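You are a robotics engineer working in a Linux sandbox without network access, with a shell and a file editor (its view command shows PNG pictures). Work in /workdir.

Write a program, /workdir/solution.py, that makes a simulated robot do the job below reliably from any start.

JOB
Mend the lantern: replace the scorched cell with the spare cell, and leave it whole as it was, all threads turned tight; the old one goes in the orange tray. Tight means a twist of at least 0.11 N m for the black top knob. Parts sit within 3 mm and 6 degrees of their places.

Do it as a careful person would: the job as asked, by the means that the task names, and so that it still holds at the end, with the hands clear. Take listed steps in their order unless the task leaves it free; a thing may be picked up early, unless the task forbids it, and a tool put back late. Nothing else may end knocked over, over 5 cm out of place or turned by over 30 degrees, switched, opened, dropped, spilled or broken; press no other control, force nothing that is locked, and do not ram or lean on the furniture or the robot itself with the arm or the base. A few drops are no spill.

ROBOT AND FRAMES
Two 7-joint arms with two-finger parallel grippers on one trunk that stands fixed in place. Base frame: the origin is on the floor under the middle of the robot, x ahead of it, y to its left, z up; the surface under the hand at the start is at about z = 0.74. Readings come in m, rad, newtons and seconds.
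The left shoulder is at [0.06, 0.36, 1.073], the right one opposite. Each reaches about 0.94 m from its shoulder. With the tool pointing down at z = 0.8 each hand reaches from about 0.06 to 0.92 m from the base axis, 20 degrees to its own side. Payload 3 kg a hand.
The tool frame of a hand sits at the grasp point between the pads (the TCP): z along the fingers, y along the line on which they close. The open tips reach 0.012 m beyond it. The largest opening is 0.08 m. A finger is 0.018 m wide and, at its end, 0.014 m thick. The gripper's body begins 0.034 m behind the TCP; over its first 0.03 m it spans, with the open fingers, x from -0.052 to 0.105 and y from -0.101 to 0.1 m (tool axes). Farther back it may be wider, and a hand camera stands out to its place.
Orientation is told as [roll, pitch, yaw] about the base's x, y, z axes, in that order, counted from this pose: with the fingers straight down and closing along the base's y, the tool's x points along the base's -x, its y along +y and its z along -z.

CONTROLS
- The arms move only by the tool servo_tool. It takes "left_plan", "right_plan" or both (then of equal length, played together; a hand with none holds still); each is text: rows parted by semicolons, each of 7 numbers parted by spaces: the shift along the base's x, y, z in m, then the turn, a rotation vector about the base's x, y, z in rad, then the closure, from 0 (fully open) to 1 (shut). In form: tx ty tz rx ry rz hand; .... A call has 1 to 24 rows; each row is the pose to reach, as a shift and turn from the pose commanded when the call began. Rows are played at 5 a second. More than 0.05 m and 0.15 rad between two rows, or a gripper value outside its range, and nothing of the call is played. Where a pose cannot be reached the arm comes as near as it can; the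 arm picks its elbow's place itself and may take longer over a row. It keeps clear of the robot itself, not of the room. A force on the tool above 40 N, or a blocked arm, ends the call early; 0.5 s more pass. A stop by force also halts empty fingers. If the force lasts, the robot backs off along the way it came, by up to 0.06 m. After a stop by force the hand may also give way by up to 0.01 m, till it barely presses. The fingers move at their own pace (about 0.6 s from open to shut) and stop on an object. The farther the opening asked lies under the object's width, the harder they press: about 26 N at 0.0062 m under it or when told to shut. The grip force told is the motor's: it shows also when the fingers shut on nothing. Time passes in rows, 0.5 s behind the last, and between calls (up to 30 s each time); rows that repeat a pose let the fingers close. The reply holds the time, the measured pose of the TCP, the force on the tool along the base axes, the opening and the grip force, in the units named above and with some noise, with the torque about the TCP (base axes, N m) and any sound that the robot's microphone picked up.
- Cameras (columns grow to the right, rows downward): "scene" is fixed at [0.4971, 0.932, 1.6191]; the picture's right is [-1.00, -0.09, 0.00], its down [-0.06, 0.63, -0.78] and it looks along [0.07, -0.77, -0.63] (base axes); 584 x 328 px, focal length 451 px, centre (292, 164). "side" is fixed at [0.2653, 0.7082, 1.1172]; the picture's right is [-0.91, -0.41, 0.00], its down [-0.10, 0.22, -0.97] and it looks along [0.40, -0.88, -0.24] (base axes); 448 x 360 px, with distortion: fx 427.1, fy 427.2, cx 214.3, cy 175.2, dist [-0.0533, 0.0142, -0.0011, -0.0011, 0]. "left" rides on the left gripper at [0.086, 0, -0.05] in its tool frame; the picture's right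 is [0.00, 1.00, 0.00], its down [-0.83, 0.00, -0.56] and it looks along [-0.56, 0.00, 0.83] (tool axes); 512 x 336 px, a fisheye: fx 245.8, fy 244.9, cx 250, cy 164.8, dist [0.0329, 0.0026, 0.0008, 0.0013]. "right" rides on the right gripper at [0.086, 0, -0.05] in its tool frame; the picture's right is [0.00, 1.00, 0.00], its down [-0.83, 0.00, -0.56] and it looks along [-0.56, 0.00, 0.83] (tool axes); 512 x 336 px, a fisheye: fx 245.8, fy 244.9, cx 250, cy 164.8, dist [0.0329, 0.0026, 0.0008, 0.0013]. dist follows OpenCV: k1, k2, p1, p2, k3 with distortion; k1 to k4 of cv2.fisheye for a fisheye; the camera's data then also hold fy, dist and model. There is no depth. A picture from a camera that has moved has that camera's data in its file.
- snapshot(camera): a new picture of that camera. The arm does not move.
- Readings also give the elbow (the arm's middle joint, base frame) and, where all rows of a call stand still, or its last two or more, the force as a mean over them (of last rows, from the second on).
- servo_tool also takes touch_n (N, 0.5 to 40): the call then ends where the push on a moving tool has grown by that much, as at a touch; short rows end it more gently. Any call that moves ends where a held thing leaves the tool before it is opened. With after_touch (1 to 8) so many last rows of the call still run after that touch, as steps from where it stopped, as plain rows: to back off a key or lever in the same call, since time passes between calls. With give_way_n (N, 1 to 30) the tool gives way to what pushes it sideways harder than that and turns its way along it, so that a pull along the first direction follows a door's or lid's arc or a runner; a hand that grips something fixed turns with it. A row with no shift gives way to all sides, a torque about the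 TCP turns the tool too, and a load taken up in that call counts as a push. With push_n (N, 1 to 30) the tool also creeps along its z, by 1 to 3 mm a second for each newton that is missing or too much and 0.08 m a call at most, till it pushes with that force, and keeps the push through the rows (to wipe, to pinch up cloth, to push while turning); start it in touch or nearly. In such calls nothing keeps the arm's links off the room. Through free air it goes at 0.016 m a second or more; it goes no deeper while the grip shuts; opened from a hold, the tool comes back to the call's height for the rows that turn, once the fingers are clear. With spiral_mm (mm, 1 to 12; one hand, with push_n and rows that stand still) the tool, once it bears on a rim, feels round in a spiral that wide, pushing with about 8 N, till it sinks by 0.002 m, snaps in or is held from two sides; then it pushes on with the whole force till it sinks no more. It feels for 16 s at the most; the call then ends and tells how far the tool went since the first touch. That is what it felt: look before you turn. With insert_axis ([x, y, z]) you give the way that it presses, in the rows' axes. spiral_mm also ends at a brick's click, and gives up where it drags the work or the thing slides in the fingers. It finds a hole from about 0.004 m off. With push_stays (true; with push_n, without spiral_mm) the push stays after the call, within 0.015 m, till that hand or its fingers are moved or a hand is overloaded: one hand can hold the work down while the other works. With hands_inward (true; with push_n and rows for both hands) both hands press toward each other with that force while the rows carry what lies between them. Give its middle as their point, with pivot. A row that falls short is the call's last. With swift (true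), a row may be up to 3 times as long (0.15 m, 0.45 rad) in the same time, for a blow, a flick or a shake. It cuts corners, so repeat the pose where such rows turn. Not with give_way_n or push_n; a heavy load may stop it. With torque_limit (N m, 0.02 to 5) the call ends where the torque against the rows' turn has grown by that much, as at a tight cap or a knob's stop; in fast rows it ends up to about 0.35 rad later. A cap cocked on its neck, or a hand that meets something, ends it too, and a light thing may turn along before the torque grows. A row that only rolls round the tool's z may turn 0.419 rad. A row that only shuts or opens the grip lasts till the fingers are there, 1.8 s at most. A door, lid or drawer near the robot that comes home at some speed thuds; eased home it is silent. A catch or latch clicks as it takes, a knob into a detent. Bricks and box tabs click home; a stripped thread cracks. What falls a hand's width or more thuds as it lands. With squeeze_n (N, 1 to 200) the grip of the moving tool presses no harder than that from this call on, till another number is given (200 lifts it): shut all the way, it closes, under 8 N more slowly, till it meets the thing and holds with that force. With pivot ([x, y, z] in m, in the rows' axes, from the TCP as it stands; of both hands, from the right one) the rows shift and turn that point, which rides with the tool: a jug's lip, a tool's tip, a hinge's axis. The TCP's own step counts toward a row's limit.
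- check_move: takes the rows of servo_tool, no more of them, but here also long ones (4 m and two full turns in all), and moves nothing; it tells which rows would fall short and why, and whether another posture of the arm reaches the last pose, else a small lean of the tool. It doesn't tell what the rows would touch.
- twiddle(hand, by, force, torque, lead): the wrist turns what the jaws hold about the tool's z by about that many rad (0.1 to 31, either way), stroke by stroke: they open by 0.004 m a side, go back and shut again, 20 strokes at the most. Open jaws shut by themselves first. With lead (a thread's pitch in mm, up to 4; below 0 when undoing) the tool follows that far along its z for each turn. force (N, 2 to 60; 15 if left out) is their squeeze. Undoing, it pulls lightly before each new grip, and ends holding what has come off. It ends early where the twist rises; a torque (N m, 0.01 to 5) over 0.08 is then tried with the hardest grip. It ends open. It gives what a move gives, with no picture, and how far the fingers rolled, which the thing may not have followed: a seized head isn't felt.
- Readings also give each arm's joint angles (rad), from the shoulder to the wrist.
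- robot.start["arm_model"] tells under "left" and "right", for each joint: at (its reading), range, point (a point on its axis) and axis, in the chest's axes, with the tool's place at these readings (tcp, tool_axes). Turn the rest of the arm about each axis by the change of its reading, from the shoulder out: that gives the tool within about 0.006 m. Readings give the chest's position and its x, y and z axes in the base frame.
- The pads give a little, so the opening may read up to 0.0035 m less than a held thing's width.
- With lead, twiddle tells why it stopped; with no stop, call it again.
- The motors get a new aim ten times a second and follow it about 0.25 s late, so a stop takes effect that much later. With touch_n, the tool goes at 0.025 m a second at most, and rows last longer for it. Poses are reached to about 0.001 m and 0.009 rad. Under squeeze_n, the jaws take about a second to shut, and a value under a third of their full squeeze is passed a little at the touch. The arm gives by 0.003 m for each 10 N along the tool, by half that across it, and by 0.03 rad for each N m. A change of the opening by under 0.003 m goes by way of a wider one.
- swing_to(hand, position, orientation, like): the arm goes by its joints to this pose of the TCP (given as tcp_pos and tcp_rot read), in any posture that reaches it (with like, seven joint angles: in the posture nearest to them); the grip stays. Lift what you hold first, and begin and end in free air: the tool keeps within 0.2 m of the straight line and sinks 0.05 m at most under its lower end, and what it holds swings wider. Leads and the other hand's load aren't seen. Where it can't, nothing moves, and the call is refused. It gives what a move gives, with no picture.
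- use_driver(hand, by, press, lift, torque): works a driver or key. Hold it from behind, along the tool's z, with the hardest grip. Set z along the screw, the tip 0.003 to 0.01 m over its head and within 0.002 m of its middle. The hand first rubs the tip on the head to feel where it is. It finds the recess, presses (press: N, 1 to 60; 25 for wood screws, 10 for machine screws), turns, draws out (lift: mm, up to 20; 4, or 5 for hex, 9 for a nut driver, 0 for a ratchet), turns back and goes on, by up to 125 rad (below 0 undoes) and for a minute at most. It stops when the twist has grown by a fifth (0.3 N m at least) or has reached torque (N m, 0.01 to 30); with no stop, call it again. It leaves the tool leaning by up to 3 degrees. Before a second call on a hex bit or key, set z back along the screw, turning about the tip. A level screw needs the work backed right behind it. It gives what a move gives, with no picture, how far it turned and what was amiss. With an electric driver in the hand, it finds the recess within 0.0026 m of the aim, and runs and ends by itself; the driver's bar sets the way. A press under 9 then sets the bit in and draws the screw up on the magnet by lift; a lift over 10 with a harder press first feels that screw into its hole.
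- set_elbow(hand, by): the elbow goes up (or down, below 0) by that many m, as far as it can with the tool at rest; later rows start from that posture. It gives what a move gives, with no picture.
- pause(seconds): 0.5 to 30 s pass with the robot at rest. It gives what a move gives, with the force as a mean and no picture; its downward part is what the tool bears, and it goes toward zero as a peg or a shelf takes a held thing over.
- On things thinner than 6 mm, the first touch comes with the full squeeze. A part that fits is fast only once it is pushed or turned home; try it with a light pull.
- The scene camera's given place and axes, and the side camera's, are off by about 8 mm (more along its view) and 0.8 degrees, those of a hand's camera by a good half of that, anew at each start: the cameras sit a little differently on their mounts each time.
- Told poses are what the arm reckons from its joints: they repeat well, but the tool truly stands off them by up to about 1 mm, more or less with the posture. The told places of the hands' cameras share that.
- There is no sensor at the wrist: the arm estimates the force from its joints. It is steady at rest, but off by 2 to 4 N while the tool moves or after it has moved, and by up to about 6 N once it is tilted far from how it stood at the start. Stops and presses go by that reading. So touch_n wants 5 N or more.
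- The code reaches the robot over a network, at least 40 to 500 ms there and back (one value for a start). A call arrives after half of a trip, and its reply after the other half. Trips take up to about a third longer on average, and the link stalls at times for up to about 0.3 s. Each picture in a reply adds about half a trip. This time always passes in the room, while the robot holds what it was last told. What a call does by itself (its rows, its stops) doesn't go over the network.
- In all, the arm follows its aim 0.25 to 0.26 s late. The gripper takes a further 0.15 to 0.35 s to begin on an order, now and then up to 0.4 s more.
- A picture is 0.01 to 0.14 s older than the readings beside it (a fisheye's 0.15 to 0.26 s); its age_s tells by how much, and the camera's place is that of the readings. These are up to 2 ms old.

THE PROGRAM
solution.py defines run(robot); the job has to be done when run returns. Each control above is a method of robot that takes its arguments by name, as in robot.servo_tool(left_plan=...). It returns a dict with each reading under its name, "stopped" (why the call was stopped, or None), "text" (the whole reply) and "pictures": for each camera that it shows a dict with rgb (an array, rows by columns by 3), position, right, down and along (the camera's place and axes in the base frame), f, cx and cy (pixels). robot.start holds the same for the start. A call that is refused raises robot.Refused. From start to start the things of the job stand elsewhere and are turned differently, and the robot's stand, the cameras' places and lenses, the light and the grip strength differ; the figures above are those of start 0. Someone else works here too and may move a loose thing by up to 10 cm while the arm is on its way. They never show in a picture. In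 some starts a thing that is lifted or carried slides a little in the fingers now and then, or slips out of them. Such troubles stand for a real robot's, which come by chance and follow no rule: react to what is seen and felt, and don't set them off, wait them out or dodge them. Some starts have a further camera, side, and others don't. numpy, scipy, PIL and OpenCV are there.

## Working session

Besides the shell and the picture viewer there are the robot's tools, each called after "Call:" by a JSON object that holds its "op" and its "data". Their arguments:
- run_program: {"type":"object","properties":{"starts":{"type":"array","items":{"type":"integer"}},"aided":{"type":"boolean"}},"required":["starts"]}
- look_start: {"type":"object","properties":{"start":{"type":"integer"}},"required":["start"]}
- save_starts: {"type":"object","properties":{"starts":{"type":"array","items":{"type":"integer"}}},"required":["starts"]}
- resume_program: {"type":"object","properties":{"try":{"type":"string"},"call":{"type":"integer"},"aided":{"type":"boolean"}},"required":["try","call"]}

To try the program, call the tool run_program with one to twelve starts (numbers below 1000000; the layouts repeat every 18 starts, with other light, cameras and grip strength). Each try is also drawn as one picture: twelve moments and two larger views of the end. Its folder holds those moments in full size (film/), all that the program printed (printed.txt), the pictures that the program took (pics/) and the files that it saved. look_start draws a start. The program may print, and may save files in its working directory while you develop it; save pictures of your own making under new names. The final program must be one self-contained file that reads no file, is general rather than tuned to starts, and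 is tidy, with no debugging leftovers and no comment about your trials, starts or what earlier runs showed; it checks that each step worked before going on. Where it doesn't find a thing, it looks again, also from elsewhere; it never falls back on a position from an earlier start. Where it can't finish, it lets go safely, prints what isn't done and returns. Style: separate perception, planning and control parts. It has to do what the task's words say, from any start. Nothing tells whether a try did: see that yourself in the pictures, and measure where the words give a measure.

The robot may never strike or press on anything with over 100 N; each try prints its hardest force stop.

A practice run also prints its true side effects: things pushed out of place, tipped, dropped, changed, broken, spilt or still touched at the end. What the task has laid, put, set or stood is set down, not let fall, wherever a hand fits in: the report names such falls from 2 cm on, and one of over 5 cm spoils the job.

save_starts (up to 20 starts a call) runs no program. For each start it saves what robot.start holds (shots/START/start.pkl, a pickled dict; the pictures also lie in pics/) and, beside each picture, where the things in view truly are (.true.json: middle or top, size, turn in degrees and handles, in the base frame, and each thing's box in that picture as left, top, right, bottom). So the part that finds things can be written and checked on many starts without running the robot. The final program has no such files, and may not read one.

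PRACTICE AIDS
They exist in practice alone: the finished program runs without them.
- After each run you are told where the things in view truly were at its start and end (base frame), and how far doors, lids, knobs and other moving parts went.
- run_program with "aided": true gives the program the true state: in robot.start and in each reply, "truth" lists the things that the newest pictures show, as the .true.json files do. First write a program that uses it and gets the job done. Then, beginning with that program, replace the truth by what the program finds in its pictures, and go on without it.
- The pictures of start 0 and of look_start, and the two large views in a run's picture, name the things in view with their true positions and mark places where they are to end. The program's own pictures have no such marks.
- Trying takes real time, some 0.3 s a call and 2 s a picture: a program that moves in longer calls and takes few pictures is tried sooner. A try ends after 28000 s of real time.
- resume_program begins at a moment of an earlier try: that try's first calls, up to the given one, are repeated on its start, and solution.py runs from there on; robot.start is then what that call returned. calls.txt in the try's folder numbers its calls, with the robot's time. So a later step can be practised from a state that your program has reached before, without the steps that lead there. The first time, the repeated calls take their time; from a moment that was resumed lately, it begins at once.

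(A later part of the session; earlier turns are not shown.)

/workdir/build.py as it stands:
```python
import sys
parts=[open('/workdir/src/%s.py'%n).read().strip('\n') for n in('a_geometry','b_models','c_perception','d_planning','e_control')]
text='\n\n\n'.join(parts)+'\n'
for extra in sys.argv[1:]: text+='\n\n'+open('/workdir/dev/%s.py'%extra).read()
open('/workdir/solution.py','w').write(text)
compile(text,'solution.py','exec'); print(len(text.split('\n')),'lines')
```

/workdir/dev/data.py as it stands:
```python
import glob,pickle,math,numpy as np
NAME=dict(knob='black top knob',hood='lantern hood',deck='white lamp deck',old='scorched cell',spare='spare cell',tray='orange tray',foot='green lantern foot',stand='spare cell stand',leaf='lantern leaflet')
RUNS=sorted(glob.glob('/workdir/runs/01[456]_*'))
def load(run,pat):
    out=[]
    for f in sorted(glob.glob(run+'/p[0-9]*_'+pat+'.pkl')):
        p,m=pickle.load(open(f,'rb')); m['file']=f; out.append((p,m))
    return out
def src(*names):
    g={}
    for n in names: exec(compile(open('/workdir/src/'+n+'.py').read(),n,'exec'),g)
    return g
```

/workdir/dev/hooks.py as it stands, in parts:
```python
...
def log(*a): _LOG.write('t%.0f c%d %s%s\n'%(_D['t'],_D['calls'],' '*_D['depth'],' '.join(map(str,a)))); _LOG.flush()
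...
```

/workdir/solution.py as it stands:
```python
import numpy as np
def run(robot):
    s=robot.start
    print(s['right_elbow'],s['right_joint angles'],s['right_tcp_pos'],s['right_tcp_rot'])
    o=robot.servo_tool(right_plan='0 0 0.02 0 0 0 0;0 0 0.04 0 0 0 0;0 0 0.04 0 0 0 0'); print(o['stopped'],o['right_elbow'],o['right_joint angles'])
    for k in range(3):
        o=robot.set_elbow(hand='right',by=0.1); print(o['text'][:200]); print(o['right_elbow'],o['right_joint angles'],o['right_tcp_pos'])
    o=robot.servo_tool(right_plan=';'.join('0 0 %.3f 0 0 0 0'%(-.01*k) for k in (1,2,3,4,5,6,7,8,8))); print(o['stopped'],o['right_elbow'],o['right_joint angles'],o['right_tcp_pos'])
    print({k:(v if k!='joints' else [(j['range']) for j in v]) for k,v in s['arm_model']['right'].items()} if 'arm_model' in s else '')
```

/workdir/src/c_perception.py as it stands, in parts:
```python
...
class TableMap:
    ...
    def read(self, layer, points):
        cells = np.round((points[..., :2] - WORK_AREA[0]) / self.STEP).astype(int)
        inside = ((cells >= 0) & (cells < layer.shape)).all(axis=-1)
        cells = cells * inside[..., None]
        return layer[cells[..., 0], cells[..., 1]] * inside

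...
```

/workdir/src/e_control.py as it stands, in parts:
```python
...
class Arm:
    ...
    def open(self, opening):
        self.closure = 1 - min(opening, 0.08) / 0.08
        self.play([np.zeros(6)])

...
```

```bash
cd /workdir && cat src/e_control.py
```

```text
# ======================================================================================
# Control
# ======================================================================================

ROWS = 23  # in one call, before the repeated last one
HOVER = 0.05
TOUCH = 6  # N
LOOSE = 2.3  # turned this far from tight, the knob runs freely
LIGHT_PRESS, FIRM_PRESS = 0.003, 0.0055  # the arm gives 0.0003 m for each newton
PULL = 0.005
ATTEMPTS = 8
HOPS = 0.0012 * np.array([(0, 0, 0), (1, 0, 0), (-1, 0, 0), (0, 1, 0), (0, -1, 0)])


class Mishap(Exception):
    """A step has gone wrong; it may be tried again."""


class Arm:
    """One arm, with its readings, its camera and what it holds."""

    def __init__(self, robot, side):
        self.robot, self.side = robot, side
        self.hand = Thing('hand', [])
        self.load = None
        self.mount = None  # of the camera, once it is calibrated
        self.closure = 0.0
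        self.read(robot.start)

    def read(self, reply):
        position = np.array(reply[self.side + '_tcp_pos'], float)
        axes = Rotation.from_euler('xyz', reply[self.side + '_tcp_rot']).as_matrix() @ FINGERS_DOWN
        self.hand.put(frame(position, axes))
        self.stance = unwound(self.side, Stance(position, bearing(axes[:, 1]) - math.pi / 2, math.asin(-axes[2, 0])))
        self.width = reply[self.side + '_width']
        self.twist = reply[self.side + '_ft_torque'][2]

    @property
    def hull(self):
        return Hull(self.side, self.width, self.load)

    def look(self):
        picture = self.robot.snapshot(camera=self.side)['pictures'][self.side]
        gripper = Thing('gripper', gripper_solids(self.width))
        gripper.put(self.hand.pose)
        return View(picture, gripper, np.zeros(6) if self.mount is None else self.mount)

    def send(self, tool, rows, **limits):
        plan = '; '.join(' '.join(f'{value:.5f}' for value in (*row, self.closure)) for row in rows)
        try:
            return tool(**{self.side + '_plan': plan}, **limits)
        except self.robot.Refused as refusal:
            raise Mishap(f'a move was refused: {refusal}') from refusal

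    def play(self, rows, **limits):
        """Plays rows of a shift and a turn, and tells whether one of the limits ended them."""
        reply = self.send(self.robot.servo_tool, rows, **limits)
        self.read(reply)
        stopped = reply['stopped'] or ''
        if self.load and (self.width < 0.008 or 'left the tool' in stopped):
            lost, self.load = self.load, None
            lost.forget()
            raise Mishap(f'the {lost.name} has slipped out of the fingers')
        if stopped and not limits:
            raise Mishap(stopped)
        return bool(stopped)

    def rows_through(self, stances):
        rows, turn = [], np.zeros(3)
        for stance in stances:
            short = Rotation.from_matrix(stance.pose[:3, :3] @ self.hand.pose[:3, :3].T).as_rotvec()
            turn = min(short, short - math.tau * unit(short), key=lambda way: np.linalg.norm(way - turn))
            rows.append([*(stance.position - self.stance.position), *turn])
        return rows

    def steps_along(self, path, stride):
        return [step for start, goal in zip([self.stance] + path, path) for step in start.steps_to(goal, stride)]

    def reaches(self, path):
        steps = self.steps_along(path, 0.03)
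        chosen = np.unique(np.linspace(0, len(steps) - 1, ROWS + 1).round().astype(int))
        return 'fall short' not in self.send(self.robot.check_move, self.rows_through([steps[i] for i in chosen]))['text']

    def follow(self, path, stride=0.03):
        steps = self.steps_along(path, stride)
        for first in range(0, len(steps), ROWS):
            leg = steps[first:first + ROWS]
            self.play(self.rows_through(leg + leg[-1:]))
            if np.linalg.norm(self.stance.position - leg[-1].position) > 0.008:
                raise Mishap(f'the {self.side} arm has fallen short')

    def settle(self, goal):
        """Goes to a stance close by, exactly; what counts is the underside of its load."""
        point = self.load.local[:3, 3] if self.load else np.zeros(3)
        self.follow([goal], 0.015)
        for _ in range(3):
            error = carry(goal.pose, point) - carry(self.hand.pose, point)
            if np.linalg.norm(error[:2]) < 0.0004 and abs(error[2]) < 0.001:
                break
            self.play([[*error, 0, 0, 0]])

    def rise(self, distance):
        self.follow([self.stance.shifted(distance * UP)], 0.015)

    def lower(self, height):
        """Goes straight down to a height, and tells whether it touched something on the way."""
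        depth = self.stance.position[2] - height
        legs = math.ceil(depth / (ROWS * 0.003))
        for _ in range(legs):
            shifts = np.linspace(0, depth / legs, math.ceil(depth / legs / 0.003) + 1)[1:]
            if self.play([[0, 0, -shift, 0, 0, 0] for shift in (*shifts, shifts[-1])], touch_n=TOUCH):
                return True
        return False

    def roll(self, angle, press=0.0, rise=0.0):
        """Turns about the upright tool, pressed down by so much meanwhile, and ends so much higher."""
        angles = np.linspace(0, angle, math.ceil(abs(angle) / 0.4) + 1)
        self.play([[0, 0, -press, 0, 0, each] for each in angles] + [[0, 0, rise, 0, 0, angle]])

    def open(self, opening):
        self.closure = 1 - min(opening, 0.08) / 0.08
        self.play([np.zeros(6)])

    def grip(self, part):
        self.open(0)
        if not -0.005 < self.width - part.width_at(self.stance.position) < 0.003:
            raise Mishap(f'the fingers have missed the {part.name}')

    def take(self, part):
        """Notes that the part in the fingers now goes with the hand, midway between them."""
        across = self.hand.pose[:3, 1]
        part.put(frame(across * (across @ (self.stance.position - part.grip_point))) @ part.pose, self.hand)
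        self.load = part

    def release(self):
        self.load = None
        if self.closure == 1:
            self.open(max(0.03, self.width + 0.012))


class Mender:
    """Does the job step by step, with one arm at work at a time."""

    def __init__(self, robot):
        self.arms = {side: Arm(robot, side) for side in SHOULDERS}
        self.arm = self.arms['left']
        self.scene = Scene()
        self.planner = Planner(self.scene)
        self.undone = 0.0  # how far the knob is turned from tight
        self.strayed = np.zeros(4)  # how far the work has shifted and turned the lantern

    def steps(self):
        scene = self.scene
        return [('find the things', self.survey),
                ('take the knob off', partial(self.take_off, scene.knob)),
                ('take the hood off', partial(self.take_off, scene.hood)),
                ('take the lamp deck off', partial(self.take_off, scene.deck)),
                ('tell which cell is scorched', self.identify),
                ('lay the scorched cell in the tray', self.dispose),
                ('put the spare cell in', partial(self.put_in, scene.spare)),
                ('put the lamp deck back', partial(self.put_in, scene.deck)),
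                ('put the hood back', partial(self.put_in, scene.hood)),
                ('screw the knob tight', self.screw_on),
                ('leave the lantern as it stood', self.straighten),
                ('check the work', self.inspect)]

    def attempt(self, step):
        """Tries a step until it works, each time with an empty hand; tells whether it did."""
        for _ in range(ATTEMPTS):
            try:
                self.empty_hand()
                step()
                return True
            except Mishap as mishap:
                print(f'Trouble: {mishap}.')
        return False

    def empty_hand(self):
        if self.arm.load:
            self.park(self.arm.load, self.arm.side)
        self.arm.release()

    def retire(self):
        """Lets go of what is still held, and takes the hand away."""
        with suppress(Mishap):
            self.empty_hand()
        with suppress(Mishap):
            if self.arm.load:
                self.arm.lower(TABLE)
            self.arm.release()
            self.arm.rise(HOVER)
            self.travel(HOMES[self.arm.side])

    # ---- moving

    def route(self, goal, floor):
        return self.planner.route(self.arm.hull, self.arm.stance, goal, floor)

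    def travel(self, goal, floor=CRUISE):
        """Brings the hand over a stance, as near to it as is safe."""
        self.arm.follow(self.route(goal, floor))

    def use(self, side):
        if side != self.arm.side:
            self.travel(HOMES[self.arm.side])
            self.arm = self.arms[side]

    def approach(self, goals, floor):
        """Brings the hand over the first goal that it can reach, with that goal in view, and returns it."""
        for goal in goals[:30]:
            path = self.route(goal._replace(lean=min(goal.lean, 0.3)), floor)
            if self.arm.reaches(path + [path[-1]._replace(lean=goal.lean), goal]):
                self.arm.follow(path)
                return goal
        raise Mishap(f'the {self.arm.side} arm has no way there')

    def close_in(self, plan, thing, gap=None, opening=None):
        """Brings the hand over the best stance of a plan, and returns that stance.

        It looks at the thing on arrival and, if a gap is given, again from that close.
        """
        floor = CARRY if self.arm.load else CRUISE
        for _ in range(4):
            goal = self.approach(plan(), floor)
            if not self.check(thing):
                continue
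            goal = nearest(plan() or [goal], goal)
            if opening:
                self.arm.open(opening)
            self.travel(goal, floor)
            if gap is None:
                return goal
            if not self.arm.lower(goal.position[2] + gap) and self.check(thing):
                return nearest(plan() or [goal], goal)
        raise Mishap('things are not where they were seen')

    # ---- looking

    def views_from(self, stances):
        for stance in stances:
            path = self.route(stance, CRUISE)
            if self.arm.reaches(path):
                self.arm.follow(path)
                yield self.arm.look()

    def check(self, thing):
        """Measures all that is in view, and tells whether it is where it was; a missing thing is searched for."""
        before = {other: other.middle for other in self.scene.loose}
        view = self.arm.look()
        if self.arm.load:
            fit_held(view, self.scene.things, self.arm.load)
        self.scene.refresh(view)
        if thing and not self.scene.confirm(view, thing):
            self.search(thing)
            return False
        return all(np.linalg.norm(other.middle - was) < 0.012 for other, was in before.items())

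    def search(self, thing):
        near = thing.middle if thing.known else self.arm.stance.position
        for side in [self.arm.side] if self.arm.load else [self.arm.side, other_side(self.arm.side)]:
            self.use(side)
            for view in self.views_from(self.planner.lookouts(side, near)):
                self.scene.refresh(view)
                if self.scene.spot(view, thing):
                    return
        raise Mishap(f'the {thing.name} is not to be seen')

    def locate(self, thing):
        for each in (self.scene.foot, thing):
            if not each.known:
                self.search(each)

    def calibrate(self):
        """Finds the true mount of the working arm's camera, and returns the views that it took."""
        scene = self.scene
        views = list(self.views_from(self.planner.calibration_views(self.arm.side)))
        mount = calibrate(views, scene.things, scene.foot) if len(views) > 3 else None
        if mount is None or sum(likeness(view, scene.things, scene.foot) < SURE for view in views) > 1:
            self.search(scene.foot)
            raise Mishap('the views of the lantern do not agree')
        self.arm.mount = mount
        return views

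    def survey(self):
        scene = self.scene
        self.use('right')
        views = list(self.views_from(self.planner.surveys('right')))
        if not any(scene.spot(view, scene.foot) for view in views):
            self.search(scene.foot)
        self.use('right')
        scene.map = TableMap(views, scene.things)
        close_views = self.calibrate()
        for view in views:
            view.remount(self.arm.mount)
        views += close_views
        for thing in (scene.tray, scene.spare):
            if not any(scene.spot(view, thing) for view in views):
                self.search(thing)
        scene.map = TableMap(views, scene.things)

    def identify(self):
        scene = self.scene
        for view in self.views_from(self.planner.lookouts(self.arm.side, scene.foot.position)):
            if scene.spot(view, scene.foot) and scene.identify(view):
                return
        raise Mishap('no cell looks scorched')

    # ---- taking and setting down

    def reach_round(self, part):
        """Brings the open fingers round a part."""
        if self.arm.mount is None:
            self.calibrate()
        plan = partial(self.planner.grasps, self.arm.side, part)
        grasp = self.close_in(plan, part, HOVER, self.planner.opening(part))
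        self.arm.settle(grasp.shifted(HOVER * UP))
        self.arm.lower(grasp.position[2])
        if self.arm.stance.position[2] > grasp.position[2] + 0.004:
            raise Mishap(f'the fingers have met something over the {part.name}')
        self.arm.settle(grasp)

    def pick(self, part):
        """Lifts a part, and tells whether it has the grip that puts it into the lantern."""
        self.reach_round(part)
        proper = part.upright and abs(self.arm.stance.lean - part.lean) < 0.1
        seated = self.scene.seated(part)
        if seated and part is self.scene.knob:
            self.unscrew()
        else:
            self.arm.grip(part)
            self.arm.take(part)
        if seated:
            self.arm.follow(self.planner.way_out(part, self.arm.stance), 0.015)
        self.arm.follow(self.route(self.arm.stance, CARRY)[-1:], 0.015)
        self.check(None)
        return proper

    def fetch(self, part, side, proper):
        """Ends with the part in that hand and, if asked, in its proper grip; it may be set down on the way."""
        for _ in range(5):
            self.locate(part)
            taker = self.planner.taker(part, side)
            if taker is None:
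                self.clear_way(part)
                continue
            self.use(taker)
            if (self.pick(part) or not proper) and taker == side:
                return
            self.park(part, side)
        raise Mishap(f'the {part.name} is hard to get hold of')

    def clear_way(self, part):
        blocker = self.planner.blocker(part)
        if blocker is None:
            self.search(part)
            raise Mishap(f'no hand can get at the {part.name}')
        self.set_aside(blocker)

    def set_down(self, part, goal):
        """Lowers the held part from over a stance until it bears, lets go, and looks how it has come to rest."""
        self.arm.lower(goal.position[2] - GAP)
        if self.arm.stance.position[2] > goal.position[2] + 0.012:
            raise Mishap(f'something is in the way of the {part.name}')
        part.put(come_to_rest(part))
        self.arm.release()
        self.arm.rise(HOVER)
        self.check(part)

    def park(self, part, taker):
        self.set_down(part, self.close_in(partial(self.planner.parkings, self.arm.side, part, taker), None))

    def set_aside(self, part):
        side = self.planner.lantern_side()
        self.fetch(part, side, proper=False)
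        self.park(part, side)

    def take_off(self, part):
        self.locate(part)
        if self.scene.seated(part):
            self.set_aside(part)
        if self.scene.seated(part):
            raise Mishap(f'the {part.name} is still on the lantern')

    def dispose(self):
        scene, cell = self.scene, self.scene.old
        self.locate(cell)
        if not scene.in_tray(cell):
            self.fetch(cell, self.planner.tray_side(), proper=False)
            self.set_down(cell, self.close_in(partial(self.planner.layings, self.arm.side, cell), scene.tray))
        if not scene.in_tray(cell):
            raise Mishap('the scorched cell has missed the tray')
        cell.put(cell.pose, scene.tray)

    # ---- putting together

    def insert(self, part, rise=0.0):
        """Brings a part down to so much over its seat, feeling for the way where it meets a rim; it stays held."""
        foot, side = self.scene.foot, self.planner.lantern_side()
        self.fetch(part, side, proper=True)
        self.close_in(partial(self.planner.entrances, side, part), foot, 0)
        plan, height = partial(self.planner.seatings, side, part), part.entry + GAP
        for hop in HOPS:
            self.arm.settle(nearest(plan(), self.arm.stance).shifted(height * UP))
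            if not self.check(foot):
                raise Mishap('things are not where they were seen')
            seating = nearest(plan(), self.arm.stance)
            self.arm.settle(seating.shifted(hop + height * UP))
            self.arm.lower(seating.position[2] - GAP)
            height = self.arm.stance.position[2] - seating.position[2]
            if abs(height - rise) < 0.004:
                self.arm.load = None
                self.scene.seat(part, rise)
                return
            height += 0.005
        raise Mishap(f'the {part.name} does not go home')

    def put_in(self, part):
        self.locate(part)
        if not self.scene.seated(part):
            self.insert(part)
            self.arm.release()
            self.arm.rise(HOVER)
            self.check(part)
        if not self.scene.seated(part):
            raise Mishap(f'the {part.name} has not stayed in its seat')

    # ---- turning the knob

    def note_turn(self, angle):
        self.undone += angle
        self.scene.seat(self.scene.knob, THREAD_LEAD * np.clip(self.undone, 0, THREAD_ANGLE))

    def watch_lantern(self):
        """Measures the lantern under the hand, and returns how far it has turned."""
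        foot = self.scene.foot
        position, yaw = foot.position, foot.yaw
        if not self.scene.confirm(self.arm.look(), foot):
            foot.forget()
            raise Mishap('the lantern is not where it was seen')
        turn = wrap(foot.yaw - yaw)
        self.strayed += [*(foot.position - position), turn]
        self.note_turn(-turn)
        return turn

    def grip_knob(self, yaw):
        """Takes a new grip of the knob at a yaw, centred by a view before and after the hand has rolled there."""
        arm, knob = self.arm, self.scene.knob
        if np.linalg.norm(arm.stance.position - knob.grip_point) > 0.006:
            self.reach_round(knob)
        arm.release()
        self.watch_lantern()
        first = knob.grip_point
        arm.roll(yaw - arm.stance.yaw)
        self.watch_lantern()
        arm.settle(Stance((first + knob.grip_point) / 2, yaw))
        try:
            arm.grip(knob)
        except Mishap:
            knob.forget()
            raise

    def stroke(self, angle, press):
        self.arm.roll(angle, press, THREAD_LEAD * angle)
        self.note_turn(angle)

    def comes_off(self):
        """Tries the knob with a short pull; if the lantern does not come along, the knob stays in the hand."""
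        arm, knob = self.arm, self.scene.knob
        arm.take(knob)
        arm.rise(PULL)
        if not self.scene.hangs(arm.look(), PULL):
            return True
        arm.load = None
        self.note_turn(0)
        arm.rise(-PULL)
        return False

    def unscrew(self):
        for _ in range(20):
            self.grip_knob(self.planner.stroke_start(self.arm.side, 1))
            if self.undone < LOOSE:
                self.stroke(LOOSE / 2, FIRM_PRESS)
            else:
                self.stroke(STROKE, LIGHT_PRESS)
            if self.undone > THREAD_ANGLE + 1 and self.comes_off():
                return
        raise Mishap('the knob does not come off')

    def screw_on(self):
        knob = self.scene.knob
        self.locate(knob)
        if not self.scene.seated(knob):
            self.insert(knob, THREAD_LEAD * THREAD_ANGLE)
            self.undone = THREAD_ANGLE
            self.stroke(-3.0, 0)
        for _ in range(12):
            if self.undone > LOOSE + 0.5:
                self.grip_knob(self.planner.stroke_start(self.arm.side, -1))
                self.stroke(-min(STROKE, self.undone - LOOSE), LIGHT_PRESS)
        if not self.tighten():
            self.arm.release()
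            self.set_aside(knob)
            raise Mishap('the knob has not found its thread')
        self.arm.release()

    def tighten(self):
        """Turns the knob in small steps, pressing the lantern on the table, and tells whether it became tight."""
        gauge = TwistGauge()
        for _ in range(8):
            self.grip_knob(self.planner.tightening_start(self.arm.side))
            self.arm.rise(-FIRM_PRESS)
            try:
                for _ in range(round(TIGHTENING_STROKE / NOTCH)):
                    self.stroke(-NOTCH, 0)
                    gauge.add(self.arm.twist, -self.watch_lantern())
                    if gauge.tight:
                        print(f'The knob is tight: it took about {gauge.twist():.2f} N m.')
                        return True
            finally:
                self.arm.rise(FIRM_PRESS)
        return False

    def straighten(self):
        """Brings the lantern back, lifted by its knob, if the work has shifted or turned it."""
        arm, foot = self.arm, self.scene.foot
        self.locate(self.scene.knob)
        for _ in range(4):
            shift, turn = -self.strayed[:3] * (1, 1, 0), np.clip(-self.strayed[3], -1, 1)
            if np.linalg.norm(shift) < 0.01 and abs(turn) < math.radians(6):
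                return
            self.grip_knob(self.planner.tightening_start(arm.side) - TIGHTENING_STROKE / 2)
            arm.rise(PULL)
            arm.follow([Stance(arm.stance.position + shift, arm.stance.yaw + turn)], 0.015)
            arm.rise(-PULL)
            foot.put(frame(foot.position + shift, turned(foot.yaw + turn)))
            self.strayed += [*shift, turn]
            arm.release()
            self.watch_lantern()
        raise Mishap('the lantern does not go back to its place')

    def inspect(self):
        scene = self.scene
        self.search(scene.hood)
        self.search(scene.knob)
        if not (scene.seated(scene.hood) and scene.seated(scene.knob)):
            raise Mishap('the lantern is not whole')
        self.use(self.planner.tray_side())
        self.search(scene.old)
        self.dispose()


def run(robot):
    mender = Mender(robot)
    steps = mender.steps()
    while steps and mender.attempt(steps[0][1]):
        steps.pop(0)
    mender.retire()
    print('Not done: ' + '; '.join(name for name, _ in steps) + '.' if steps else 'The lantern is mended.')
```

```bash
cd /workdir && cat dev/hooks.py dev/drop.py dev/brief.py dev/t9.py dev/t15.py; ls runs | tail -30
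```

```text
# ---------------- development hooks ----------------
import pickle as _pk, time as _tm, traceback as _tb, builtins as _bi
_LOG=open('log.txt','w'); _D=dict(t=0,n=0,calls=0,depth=0,truth={},seen={},m=None)
_NAME=dict(knob='black top knob',hood='lantern hood',deck='white lamp deck',old='scorched cell',spare='spare cell',tray='orange tray',foot='green lantern foot')
def log(*a): _LOG.write('t%.0f c%d %s%s\n'%(_D['t'],_D['calls'],' '*_D['depth'],' '.join(map(str,a)))); _LOG.flush()
def print(*a): log('PRINT',*a); _bi.print('t%.0f'%_D['t'],*a)
def _fmt(a):
    if isinstance(a,Stance): return 'S(%.4f %.4f %.4f y%.0f l%.0f)'%(*a.position,math.degrees(a.yaw),math.degrees(a.lean))
    if isinstance(a,Thing): return a.name
    if isinstance(a,(float,np.floating)): return '%.4f'%a
    if isinstance(a,list): return '[%d: %s]'%(len(a),_fmt(a[0]) if a else '')
    if isinstance(a,partial): return a.func.__name__
    if isinstance(a,View): return 'view'
    return str(a)[:60]
class _Robot:
    def __init__(s,r): s.r=r; s.start=r.start; s.Refused=r.Refused; s.learn(r.start)
    def learn(s,o):
        _D['t']=o.get('t',_D['t'])
        if 'truth' in o and o.get('pictures'):
            t=o['truth']; t=t['things'] if isinstance(t,dict) else t
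            _D['seen']={a['name']:a for a in t}; _D['truth'].update(_D['seen'])
    def __getattr__(s,n):
        def call(**k):
            _D['calls']+=1
            if _D['calls']>2500: raise RuntimeError('too many calls')
            o=getattr(s.r,n)(**k); s.learn(o)
            if n=='snapshot': _D['pic']=o['pictures'][k['camera']]
            if n=='servo_tool':
                side='right' if 'right_plan' in k else 'left'; _D['F']=o[side+'_wrist_force']
                snd=[l for l in o['text'].split('\n') if any(w in l for w in('sound','heard','thud','click','crack','out of reach'))]
                if o['stopped'] or snd: log('  !',(o['stopped'] or '')[:70],[x[:120] for x in snd],o[side+'_tcp_pos'],o[side+'_wrist_force'])
            if n=='check_move' and 'fall short' in o['text']: log('  check_move',o['text'][:160].replace('\n',' '))
            return o
        return call
def _errors():
    S=_D['m'].scene; out=[]
    for k,name in _NAME.items():
        a=_D['seen'].get(name); t=getattr(S,k)
        if a is None or not t.known or t.parent is S.foot: continue
        c=np.array(a['centre'],float)
        if k=='foot':
            y=math.radians(a['yaw']); e=(t.position-c-.026*heading(y))[:2]; out.append('foot%s y%.0f/%.0f'%((e*1e3).round(1),math.degrees(wrap(t.yaw-y)),a['yaw']))
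        elif k=='tray': out.append('tray%s'%((t.position-c)[:2]*1e3).round(0))
        else: out.append('%s%s%s%s'%(k,'*' if t.parent is not None and t.parent.name=='hand' else '',((t.middle-c)*1e3).round(1),' tilt%.0f/%s'%(math.degrees(math.acos(min(1,t.axis[2]))),a.get('tilt')) if a.get('tilt',0)>2 or t.axis[2]<.999 else ''))
    return ' '.join(out).replace('[ ','[').replace('  ',' ')
def _rel():
    k,f=_D['seen'].get(_NAME['knob']),_D['seen'].get(_NAME['foot'])
    return k and f and '%.0f'%((k['yaw']-f['yaw'])%360)
def _wrap(cls,name,enter=True,after=None):
    f=getattr(cls,name)
    def g(self,*a,**k):
        if enter: log(name,*map(_fmt,a))
        _D['depth']+=enter; t0=_tm.process_time()
        try: r=f(self,*a,**k)
        finally: _D['depth']-=enter
        if after: log(name,*map(_fmt,a),'->',_fmt(r),after(self),'cpu%.1f'%(_tm.process_time()-t0))
        return r
    setattr(cls,name,g)
for _n in('survey','take_off','identify','dispose','put_in','screw_on','straighten','inspect','search','park','pick','insert','unscrew','tighten','clear_way','retire','calibrate'): _wrap(Mender,_n)
_wrap(Mender,'check',False,lambda m:_errors())
_wrap(Mender,'watch_lantern',False,lambda m:'undone%.2f Tz%.2f F%s '%(m.undone,m.arm.twist,_D.get('F'))+'rel%s '%_rel()+_errors())
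_wrap(Mender,'search',False,lambda m:_errors())
_wrap(Mender,'survey',False,lambda m:'mount%s '%(m.arm.mount*1e3).round(1)+_errors())
_wrap(Mender,'comes_off',False,lambda m:'')
_wrap(Mender,'approach',False,lambda m:_fmt(m.arm.stance))
_wrap(Arm,'lower',False,lambda a:_fmt(a.stance))
_wrap(Arm,'grip',False,lambda a:'w%.4f'%a.width)
_look=Arm.look
def _look2(self):
    v=_look(self); _D['n']+=1; S=_D['m'].scene
    state={k:(None if not getattr(S,k).known else getattr(S,k).pose,getattr(S,k).parent and getattr(S,k).parent.name) for k in _NAME}
    _pk.dump((_D['pic'],dict(side=self.side,pos=self.hand.position,axes=self.hand.pose[:3,:3],width=self.width,mount=self.mount,state=state,seat=S.old.seat,all=dict(_D['truth']),seen=list(_D['seen']))),open('p%03d_v.pkl'%_D['n'],'wb'))
    log('  look p%03d'%_D['n'],self.side,_fmt(self.stance))
    return v
Arm.look=_look2
_fh=fit_held
def fit_held(view,things,part):
    b=part.local[:3,3].copy(); ok=_fh(view,things,part); log('  fit_held',ok,((part.local[:3,3]-b)*1e3).round(1),'lean%.1f'%math.degrees(upright_lean(part))); return ok
_init=Mender.__init__
def _init2(self,robot): _D['m']=self; _init(self,robot)
Mender.__init__=_init2
_run=run
def run(robot):
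    try: _run(_Robot(robot))
    except Exception: log(_tb.format_exc()); _bi.print(_tb.format_exc()[-700:])
    if _D['m'].scene.map: _pk.dump(vars(_D['m'].scene.map),open('map.pkl','wb'))
# ---------------- forced drops (development only) ----------------
_R={}
_init3=Mender.__init__
def _init4(self,robot):
    _init3(self,robot)
    rng=np.random.default_rng(int(abs(robot.start['left_tcp_pos'][0]*1e4+robot.start['right_tcp_pos'][1]*1e7)))
    carries=[('knob',1),('knob',2),('hood',1),('hood',2),('lamp deck',1),('lamp deck',2),('scorched cell',1),('spare cell',1),('spare cell',1)]
    _R['todo']={carries[i]:(rng.uniform(.15,.95),rng.choice([0,0,.6,-.6])) for i in rng.choice(len(carries),3,replace=False)}
    _R['count']={}; log('DROPPLAN',_R['todo'])
Mender.__init__=_init4
_follow=Arm.follow
def _follow2(self,path,stride=0.03):
    if self.load and np.linalg.norm((path[-1].position-self.stance.position)[:2])>.07:
        name=self.load.name; n=_R['count'][name]=_R['count'].get(name,0)+1
        if (name,n) in _R['todo']:
            share,tilt=_R['todo'].pop((name,n))
            steps=self.steps_along(path,stride); k=max(1,int(share*len(steps)))
            _follow(self,steps[:k],stride)
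            foot=_D['m'].scene.foot
            if np.linalg.norm((self.stance.position-foot.position)[:2])<.09: tilt=0
            if tilt: _follow(self,[self.stance.shifted(.02*UP)._replace(lean=np.clip(self.stance.lean+tilt,-.7,.7))],stride)
            log('DROP',name,n,_fmt(self.stance),'tilt',tilt)
            rest=self.rows_through((steps[k:]+steps[-1:]*4)[:4]) if not tilt else [np.zeros(6)]*4
            self.closure=max(0,1-(self.width+.012)/.08)
            self.read(self.send(self.robot.servo_tool,[np.zeros(6)]+rest))
            self.closure=1
            self.read(self.send(self.robot.servo_tool,[np.zeros(6)]))
            self.play([np.zeros(6)])
    return _follow(self,path,stride)
Arm.follow=_follow2
import sys,re
for d in sys.argv[1:]:
    print('==',d); L=open(d+'/log.txt').read().split('\n'); w=[]; mode=''
    for l in L:
        m=re.search(r'watch_lantern -> (\S+) undone(\S+) Tz(\S+) F\[.*?, .*?, (.*?)\]',l)
        if m:
            y=re.search(r'y(\S+)/(\S+) cpu',l)
            w.append('%.2f%s'%(float(m[1]),'(u%s T%s %s)'%(m[2],m[3],re.search(r'rel(\S+)',l)[1]) if mode=='t' else '')); last=y and y[2]
            continue
        if re.search(r'look p|grip |fit_held True|lower |approach|check .*-> True|  ! stopped in row \d+ \(\w+ hand\): the force on the tool changed| pick | insert | park ',l): continue
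        if w: print('     ',' '.join(w),'yaw',last); w=[]
        if 'tighten' in l: mode='t'
        if 'straighten' in l: mode=''
        print(l[:210])
from scene import *
import time
def f(a): return 'S(%.3f %.3f %.3f y%.0f l%.0f)'%(*a.position,math.degrees(a.yaw),math.degrees(a.lean))
def hold(S,part,st):
    h=Thing('hand',[]); h.put(st.pose); part.put(part.pose,h); return h
done=set()
for r in RUNS:
    n=int(r.split('start')[1])%18
    if n in done or r not in M6: continue
    done.add(n); t0=time.time()
    mp,S=get_map(r); S.map=mp; P=Planner(S); side=P.lantern_side(); ts=P.tray_side()
    out=['L%d'%n,side,ts,'foot',S.foot.position[:2].round(2)]
    for part in(S.knob,S.hood,S.deck):
        g=P.grasps(side,part); h=hold(S,part,g[0]); k=P.parkings(side,part,side); h.put(k[0].pose); part.put(come_to_rest(part))
        out+=[part.name[:4],len(g),len(k),part.position[:2].round(2)]
    S.cells=S.cells_in(SLOTS[:2],good_cell_solids); S.old.seat=S.spare.seat=SLOTS[2]; S.seat(S.old)
    tk=P.taker(S.old,ts); out+=['old by',tk]
    g=P.grasps(tk,S.old); h=hold(S,S.old,g[0]); out+=[f(g[0])]
    if tk!=ts:
        k=P.parkings(tk,S.old,ts); h.put(k[0].pose); S.old.put(come_to_rest(S.old)); out+=['via',S.old.position[:2].round(2)]
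        g=P.grasps(ts,S.old); h=hold(S,S.old,g[0])
    l=P.layings(ts,S.old); out+=['lay',len(l),f(l[0]) if l else None]
    if l: h.put(l[0].pose); S.old.put(come_to_rest(S.old),S.tray); out+=[S.in_tray(S.old)]
    for part in(S.spare,S.deck,S.hood,S.knob):
        g=P.grasps(side,part)
        if g[0].lean!=part.lean:
            h=hold(S,part,g[0]); k=P.parkings(side,part,side); h.put(k[0].pose); part.put(come_to_rest(part)); out+=['REPARK',f(g[0]),part.position[:2].round(2)]; g=P.grasps(side,part); out+=[f(g[0])]
        h=hold(S,part,g[0]); e=P.entrances(side,part); 
        rt=P.route(Hull(side,part.width_at(part.grip_point),part),g[0],e[0],CARRY)
        out+=[part.name[:4],len(g),len(e),'z%.2f'%max(s.position[2] for s in rt)]; S.seat(part)
    print(*out,'%.1fs'%(time.time()-t0),flush=True)
# Monte Carlo: can a dropped part be taken?
from scene import *
import time,copy,collections
def hold(S,part,st):
    h=Thing('hand',[]); h.put(st.pose); part.put(part.pose,h); return h
def park(P,S,part,side):
    g=P.grasps(side,part); h=hold(S,part,g[0]); k=P.parkings(side,part,side); h.put(k[0].pose); part.put(come_to_rest(part))
def drop(S,P,part,rng,rmin,rmax,lying=True):
    for _ in range(500):
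        part.forget(); pts=P.obstacles()
        c=S.foot.position+rng.uniform(rmin,rmax)*heading(rng.uniform(math.pi/2-.4,3*math.pi/2+.4))
        ax=turned(rng.uniform(0,6.3),part.fallen_tilt*lying)
        part.put(resting(part,frame(c-ax[:,2]*part.height/2,ax)))
        own=carry(part.pose,part.skin)
        if part.distance(pts).min()>.001 and S.foot.distance(own).min()>.001: return
def scenarios(n=6):
  done=set(); rng=np.random.default_rng(1)
  for r in RUNS:
    L=int(r.split('start')[1])%18
    if L in done or r not in M6: continue
    done.add(L); mp,S=get_map(r); S.map=mp; P=Planner(S); side=P.lantern_side()
    park(P,S,S.knob,side)
    for k in range(n): drop(S,P,S.hood,rng,.07,.16); yield L,'hood',S,P,S.hood
    S.seat(S.hood); park(P,S,S.hood,side); park(P,S,S.deck,side)
    S.cells=S.cells_in(SLOTS[:2],good_cell_solids); S.old.seat=S.spare.seat=SLOTS[2]
    for k in range(n): drop(S,P,S.old,rng,.045,.14); yield L,'cell',S,P,S.old
if __name__=='__main__':
  C=collections.Counter(); t0=time.time()
  for L,name,S,P,part in scenarios():
    t=P.taker(part,'right'); res=t or ('blocker' if P.blocker(part) else 'NONE')
    C[name,res]+=1
    if res=='NONE': print(L,name,'r %.3f'%np.linalg.norm((part.middle-S.foot.position)[:2]),part.middle.round(2),'gap %.3f'%S.foot.distance(carry(part.pose,part.skin)).min(),'free of foot',P.taker(part,'right',S.strewn+[S.foot]),flush=True)
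  print(C,time.time()-t0)
018_start5
018_start6
018_start9
019_start15
020_start15
021_start1
021_start10
021_start11
021_start12
021_start13
021_start14
021_start16
021_start17
021_start2
021_start3
021_start7
021_start8
022_start0
022_start1
022_start10
022_start12
022_start14
022_start15
022_start2
022_start4
022_start5
022_start7
022_start8
022_start9
023_start4
```

```bash
cd /workdir && python build.py && cd dev && OMP_NUM_THREADS=1 timeout 560 python t9.py
```

```text
1826 lines
L0 right left foot [ 0.55 -0.11] knob 42 280 [ 0.58 -0.28] hood 42 284 [ 0.76 -0.14] lamp 42 242 [0.5  0.08] old by left S(0.534 -0.096 0.805 y-52 l35) lay 33 S(0.816 0.177 0.780 y-194 l-25) True spar 29 1 z0.85 lamp 42 2 z0.91 hood 36 2 z0.98 knob 37 1 z0.91 3.5s
L9 right right foot [ 0.81 -0.16] knob 34 416 [ 0.64 -0.2 ] hood 34 373 [ 0.6  -0.36] lamp 34 285 [ 0.68 -0.04] old by right S(0.788 -0.172 0.805 y31 l35) lay 11 S(0.814 0.071 0.773 y189 l-35) True spar 30 1 z0.84 lamp 34 2 z0.91 hood 42 2 z0.98 knob 39 1 z0.91 3.4s
L1 right right foot [ 0.8  -0.16] knob 34 370 [ 0.64 -0.1 ] hood 34 365 [ 0.68 -0.32] lamp 34 286 [ 0.7  -0.04] old by right S(0.783 -0.163 0.805 y15 l35) lay 21 S(0.808 0.039 0.780 y167 l-25) True spar 20 1 z0.86 lamp 29 2 z0.91 hood 42 2 z0.98 knob 38 1 z0.91 3.5s
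L10 right right foot [ 0.67 -0.23] knob 42 321 [ 0.5  -0.22] hood 42 306 [ 0.56 -0.4 ] lamp 42 213 [ 0.58 -0.08] old by right S(0.650 -0.223 0.805 y-11 l35) lay 24 S(0.813 -0.027 0.769 y183 l-40) True spar 18 1 z0.94 lamp 39 2 z0.91 hood 42 2 z0.98 knob 40 1 z0.91 3.5s
L11 right left foot [ 0.67 -0.03] knob 38 341 [ 0.5  -0.06] hood 38 317 [0.52 0.12] lamp 38 255 [ 0.58 -0.2 ] old by left S(0.647 -0.028 0.805 y-3 l35) lay 21 S(0.816 0.177 0.780 y-194 l-25) True spar 20 1 z0.89 lamp 42 2 z0.91 hood 42 2 z0.98 knob 40 1 z0.91 3.3s
L12 right right foot [ 0.65 -0.17] knob 42 333 [ 0.54 -0.3 ] hood 42 324 [ 0.5  -0.04] lamp 42 249 [0.68 0.02] old by right S(0.627 -0.175 0.805 y22 l35) lay 10 S(0.840 -0.093 0.780 y158 l-25) True spar 34 1 z0.89 lamp 29 2 z0.91 hood 42 2 z0.98 knob 42 1 z0.91 3.1s
L13 right left foot [ 0.75 -0.03] knob 34 411 [ 0.58 -0.04] hood 34 370 [0.6 0.1] lamp 34 320 [ 0.56 -0.18] old by left S(0.734 -0.045 0.805 y34 l35) lay 32 S(0.816 0.177 0.780 y-194 l-25) True spar 37 1 z0.84 lamp 41 2 z0.91 hood 37 2 z0.98 knob 38 1 z0.91 3.4s
L14 right right foot [ 0.68 -0.17] knob 42 281 [0.64 0.  ] hood 42 276 [ 0.62 -0.38] lamp 42 210 [ 0.52 -0.12] old by right S(0.672 -0.185 0.805 y63 l35) lay 11 S(0.814 0.071 0.773 y189 l-35) True spar 15 1 z0.87 lamp 36 2 z0.91 hood 42 2 z0.98 knob 34 1 z0.91 3.2s
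L2 right left foot [ 0.71 -0.14] knob 39 386 [ 0.54 -0.1 ] hood 39 370 [ 0.56 -0.28] lamp 39 274 [0.64 0.02] old by left S(0.689 -0.129 0.805 y-35 l35) lay 33 S(0.816 0.177 0.780 y-194 l-25) True spar 31 1 z0.94 lamp 38 2 z0.91 hood 42 2 z0.98 knob 39 1 z0.91 3.7s
L3 right left foot [ 0.7  -0.16] knob 39 377 [ 0.54 -0.2 ] hood 39 362 [ 0.62 -0.36] lamp 39 253 [0.68 0.02] old by left S(0.693 -0.142 0.805 y-56 l35) lay 11 S(0.863 0.025 0.769 y-182 l-40) True spar 24 1 z0.90 lamp 36 2 z0.91 hood 42 2 z0.98 knob 40 1 z0.91 3.6s
L4 right left foot [ 0.68 -0.16] knob 42 371 [ 0.58 -0.02] hood 42 343 [0.7  0.02] lamp 42 324 [ 0.52 -0.2 ] old by left S(0.664 -0.148 0.805 y-23 l35) lay 33 S(0.816 0.177 0.780 y-194 l-25) True REPARK S(0.802 -0.143 0.791 y31 l0) [ 0.64 -0.32] S(0.637 -0.319 0.791 y-11 l35) spar 42 1 z0.84 lamp 42 2 z0.91 hood 36 2 z0.98 knob 39 1 z0.91 4.4s
L6 right left foot [ 0.67 -0.04] knob 38 299 [ 0.62 -0.2 ] hood 38 313 [ 0.78 -0.18] lamp 38 275 [0.52 0.04] old by left S(0.670 -0.020 0.805 y-79 l35) lay 27 S(0.813 0.123 0.769 y-177 l-40) True spar 42 1 z0.94 lamp 42 2 z0.91 hood 36 2 z0.98 knob 40 1 z0.91 3.5s
L7 right right foot [ 0.75 -0.12] knob 36 386 [0.66 0.02] hood 36 347 [ 0.52 -0.2 ] lamp 36 277 [ 0.54 -0.04] old by right S(0.735 -0.118 0.805 y-14 l35) lay 11 S(0.814 0.071 0.773 y189 l-35) True spar 32 1 z0.85 lamp 36 2 z0.91 hood 42 2 z0.98 knob 34 1 z0.91 3.3s
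L8 right right foot [ 0.77 -0.21] knob 37 413 [ 0.6 -0.2] hood 37 393 [ 0.78 -0.48] lamp 37 364 [ 0.66 -0.08] old by right S(0.751 -0.210 0.805 y14 l35) lay 20 S(0.815 0.028 0.776 y167 l-30) True spar 20 1 z0.84 lamp 33 2 z0.91 hood 36 2 z0.98 knob 39 1 z0.91 3.4s
L15 right right foot [ 0.62 -0.26] knob 42 285 [ 0.48 -0.16] hood 42 276 [ 0.58 -0.06] lamp 42 174 [ 0.74 -0.08] old by right S(0.600 -0.259 0.805 y4 l35) lay 25 S(0.813 -0.261 0.780 y-91 l-25) True spar 35 1 z0.84 lamp 27 2 z0.91 hood 42 2 z0.98 knob 37 1 z0.91 3.2s
L16 right right foot [ 0.67 -0.32] knob 42 288 [ 0.52 -0.4 ] hood 42 293 [ 0.62 -0.52] lamp 42 232 [ 0.52 -0.24] old by right S(0.655 -0.334 0.805 y29 l35) lay 24 S(0.813 -0.027 0.769 y183 l-40) True spar 39 1 z0.89 lamp 37 2 z0.91 hood 42 2 z0.98 knob 41 1 z0.91 3.2s
L17 right right foot [ 0.72 -0.2 ] knob 39 366 [ 0.58 -0.3 ] hood 39 327 [ 0.66 -0.46] lamp 39 261 [ 0.58 -0.1 ] old by right S(0.697 -0.205 0.805 y21 l35) lay 11 S(0.814 0.071 0.773 y189 l-35) True spar 17 1 z0.85 lamp 36 2 z0.91 hood 42 2 z0.98 knob 41 1 z0.91 3.6s
L5 right right foot [ 0.7  -0.11] knob 38 337 [ 0.56 -0.02] hood 38 323 [ 0.52 -0.2 ] lamp 38 238 [0.66 0.06] old by right S(0.691 -0.095 0.805 y-51 l35) lay 11 S(0.814 0.071 0.773 y189 l-35) True spar 35 1 z0.90 lamp 33 2 z0.91 hood 42 2 z0.98 knob 40 1 z0.91 4.1s
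```

```bash
cd /workdir && cat dev/scene.py dev/t14.py dev/t13.py; cat runs/023_start4/printed.txt | head -40
```

```text
import sys; sys.path.insert(0,'/workdir/dev')
from data import *
import cv2,os
G=src(*[n for n in('a_geometry','b_models','c_perception','d_planning') if os.path.exists('/workdir/src/%s.py'%n)]); globals().update({k:v for k,v in G.items() if not k.startswith('__')})
def mkview(p,m,mount=np.zeros(6)):
    h=Thing('hand',gripper_solids(m['width'])); h.put(frame(m['pos'],m['axes']))
    return View(p,h,mount)
H=dict(knob=.02,hood=.11,deck=.034,old=.065,spare=.065)
def truth_scene(m,identified=True):
    A=m['all']; S=Scene()
    f=A[NAME['foot']]; y=math.radians(f['yaw']); p=np.array(f['centre'])+.026*heading(y); p[2]=TABLE
    S.foot.put(frame(p,turned(y)))
    if identified:
        S.cells=S.cells_in(SLOTS[:2],good_cell_solids); S.old.seat=S.spare.seat=SLOTS[2]; S.seat(S.old)
    for k in H:
        a=A.get(NAME[k]); t=getattr(S,k)
        if a is None or (k=='old' and not identified): continue
        if a.get('tilt',0)>4: t.forget(); continue
        p=np.array(a['centre'])-H[k]/2*UP
        if t.seat is not None and np.linalg.norm(p-carry(S.foot.pose,t.seat))<.0025: S.seat(t)
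        else:
            if abs(p[2]-TABLE)<.0015: p[2]=TABLE
            t.put(frame(p))
    a=A.get(NAME['tray'])
    if a: S.tray.put(frame([*a['centre'][:2],TABLE],turned(math.radians(a['yaw']))))
    return S
COL=np.array([[0,140,0],[255,255,255],[128,128,128],[40,40,40],[160,0,255],[255,0,0],[120,70,60],[255,128,0],[160,150,120],[0,200,255],[0,0,160]],np.uint8)
def overlay(v,things,scale=2):
    g=np.stack(np.meshgrid((np.arange(512*scale)+.5)/scale-.5,(np.arange(336*scale)+.5)/scale-.5),-1).reshape(-1,2)
    L=v.cast(things,g)[1].reshape(336*scale,512*scale)
    im=cv2.resize((255*np.clip(v.rgb/255,0,1)**.7).astype(np.uint8),None,fx=scale,fy=scale,interpolation=cv2.INTER_CUBIC)
    e=(L!=np.roll(L,1,0))|(L!=np.roll(L,1,1)); im[e]=[255,255,0]
    return im
def save(name,ims,cols):
    h,w=ims[0].shape[:2]; M=np.zeros((-(-len(ims)//cols)*h,cols*w,3),np.uint8)
    for k,i in enumerate(ims): M[k//cols*h:k//cols*h+h,k%cols*w:k%cols*w+w]=i
    cv2.imwrite('/workdir/v/'+name,M[...,::-1])
M6=pickle.load(open('/workdir/dev/mounts6.pkl','rb'))
def get_map(r):
    S=truth_scene(load(r,'calib4')[0][1],False)
    return TableMap([mkview(p,m,M6[r]) for p,m in load(r,'survey*')+load(r,'calib*')],S.things),S
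def replay(run,n):
    """view and scene as they were when picture n was taken"""
    p,m=pickle.load(open('/workdir/runs/%s/p%03d_v.pkl'%(run,n),'rb'))
    v=mkview(p,m,np.zeros(6) if m['mount'] is None else m['mount']); S=Scene()
    if m['seat'] is not None:
        S.old.seat=S.spare.seat=m['seat']; S.cells=S.cells_in([s for s in SLOTS if np.linalg.norm(s-m['seat'])>.001],good_cell_solids)
    for k in('foot','tray','knob','hood','deck','old','spare'):
        pose,par=m['state'][k]; t=getattr(S,k)
        if pose is None:
            if not(par=='lantern' and not S.foot.known): t.forget()
        else: t.put(pose,{None:None,'lantern':S.foot,'tray':S.tray,'hand':v.hand}[par])
    return v,S,m
import sys; sys.path.insert(0,'/workdir/dev')
from scene import *
import glob
def last(run,n=None):
    n=n or len(glob.glob('/workdir/runs/%s/p*_v.pkl'%run))
    v,S,m=replay(run,n); S.map=TableMap.__new__(TableMap); vars(S.map).update(pickle.load(open('/workdir/runs/%s/map.pkl'%run,'rb')))
    return v,S,m
def fmt(a): return 'S(%.3f %.3f %.3f y%.0f l%.0f)'%(*a.position,math.degrees(a.yaw),math.degrees(a.lean))
if __name__=='__main__':
  for s,k in((0,'knob'),(7,'knob'),(15,'knob'),(1,'old'),(1,'hood'),(5,'hood'),(4,'hood'),(8,'spare')):
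    v,S,m=last('022_start%d'%s); P=Planner(S); t=getattr(S,k)
    print(s,k,'pos',t.middle.round(3),'axis',t.axis.round(2),'foot',S.foot.position.round(3),'truth',m['all'][NAME[k]]['centre'],m['all'][NAME[k]].get('tilt'))
    for side in('right','left'):
        print('   ',side,[fmt(g) for g in P.grasps(side,t)[:3]],'ignoring foot',[fmt(g) for g in P.grasps(side,t,[S.foot])[:2]])
import re,sys,pickle,numpy as np,glob
allp=[]
for d in sys.argv[1:]:
    L=open(d+'/log.txt').read().split('\n')
    i0=max(i for i,l in enumerate(L) if 'insert knob' in l)
    # last look before first watch_lantern
    iw=next(i for i in range(i0,len(L)) if 'watch_lantern' in L[i])
    looks=[int(re.search(r'look p(\d+)',l)[1]) for l in L[i0:iw] if 'look p' in l]
    meta=pickle.load(open(d+'/p%03d_v.pkl'%looks[-2],'rb'))[1]
    k,f=meta['all']['black top knob'],meta['all']['green lantern foot']
    rel=(k['yaw']-f['yaw'])%360; rel0=rel; tot=0; pts=[]; mode=''; und0=None
    for l in L[iw:]:
        if ' tighten' in l: mode='t'
        if 'straighten' in l: break
        m=re.search(r'watch_lantern -> (\S+) undone(\S+) Tz(\S+) F\[.*?, .*?, (.*?)\] rel(\d+)',l)
        if not m: continue
        r=float(m[5]); step=(rel-r+20)%360-20; tot+=step; rel=r
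        if mode=='t' and float(m[4])>3.5: pts.append((tot,float(m[3]),float(m[1]),float(m[2])))
    p=np.array(pts); off=p[:7,1].mean()
    print(d,'engage rel',rel0,'total %.0f'%tot,'(6.15 turns = 2214) model undone %.2f'%p[-1,3],' '.join('%.0f:%.2f%s'%(a-2214,t-off,'*' if g<-.04 else '') for a,t,g,u in p[7:]))
    allp+=[(a-2214,t-off,g) for a,t,g,u in p]
a=np.array(allp)
for lo in range(-130,30,10):
    s=a[(a[:,0]>=lo)&(a[:,0]<lo+10)]
    if len(s): print(lo,len(s),'mean %.3f sd %.3f'%(s[:,1].mean(),s[:,1].std()),'drag %.2f'%(s[:,2]<-.04).mean())
[0.2211, -0.584, 1.247] [-1.215, 0.871, 1.087, 2.416, -2.761, 0.614, -1.127] [0.5814, -0.3188, 0.822] [0.004, 0.869, -3.056]
None [0.203, -0.568, 1.28] [-1.274, 0.759, 1.178, 2.44, -2.67, 0.545, -1.127]
t: 638.0
left_tcp_pos: [0.42, 0.4409, 1.0999]
left_tcp_rot: [0.002, 0.002, 0.0]
left_wrist_force: [-0.2, 0.0, -0.2]
left_ft_torque: [-0.27, -0.11, 0.01]
left_width: 0.0295
left_finger_force: 0.0
left_
[0.22, -0.474, 1.3341] [-0.969, 0.464, 0.946, 2.391, -2.838, 0.415, -0.667] [0.5821, -0.3188, 0.8621]
t: 639.0
left_tcp_pos: [0.4201, 0.4408, 1.0999]
left_tcp_rot: [0.0, 0.003, 0.0]
left_wrist_force: [-0.3, -0.1, -0.1]
left_ft_torque: [-0.22, -0.17, 0.08]
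left_width: 0.0295
left_finger_force: 0.0
left
[0.22, -0.474, 1.3341] [-0.967, 0.464, 0.944, 2.391, -2.834, 0.414, -0.67] [0.5819, -0.3191, 0.8619]
t: 640.0
left_tcp_pos: [0.4201, 0.4408, 1.0999]
left_tcp_rot: [0.0, 0.003, 0.0]
left_wrist_force: [-0.2, -0.1, 0.0]
left_ft_torque: [-0.24, -0.15, 0.14]
left_width: 0.0295
left_finger_force: 0.0
left_
[0.22, -0.474, 1.3341] [-0.967, 0.464, 0.944, 2.391, -2.834, 0.414, -0.67] [0.5819, -0.3191, 0.8619]
None [0.241, -0.5872, 1.2209] [-1.136, 0.944, 0.988, 2.375, -2.855, 0.658, -1.084] [0.582, -0.3187, 0.7822]
{'at': [0.10472, -0.38834, 0.11537, 2.44835, 0.04782, 1.07879, 0.18727], 'range': [[-2.86234, 2.86234], [-1.72788, 1.72788], [-2.86234, 2.86234], [0.10472, 3.03687], [-2.86234, 2.86234], [-0.57596, 3.12414], [-3.64774, 2.07694]], 'point': [[0.06, -0.36, 0.0], [0.06, -0.36, 0.0], [-0.059, -0.3725, 0.2925], [0.0155, -0.3551, 0.3235], [0.3855, -0.2805, 0.215], [0.3855, -0.2805, 0.215], [0.4721, -0.2641, 0.1081]], 'axis': [[0.0, 0.0, 1.0], [-0.1046, 0.9945, 0.0], [-0.3765, -0.0396, 0.9256], [-0.2099, 0.9768, -0.0436], [0.8662, 0.1651, -0.4717], [-0.1879, 0.9822, -0.0014], [0.0012, -0.0012, -1.0]], 'slides': [False, False, False, False, False, False, False], 'tcp': [0.4722, -0.2642, 0.0081], 'tool_axes': [[-1.0, -0.0017, -0.0012], [-0.0017, 1.0, -0.0012], [0.0012, -0.0012, -1.0]]}
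```

```bash
cd /workdir && python - <<'E'
s=open('dev/hooks.py').read()
s=s.replace("""                if o['stopped'] or snd: log(""","""                q=o[side+'_joint angles']; e=o[side+'_elbow']
                if abs(e[1])>.53 or abs(q[4])>1.9: log('  ELBOW',e,q,o[side+'_tcp_pos'],o[side+'_tcp_rot'])
                if o['stopped'] or snd: log(""")
open('dev/hooks.py','w').write(s)
E
python build.py hooks
```

```text
1916 lines
```

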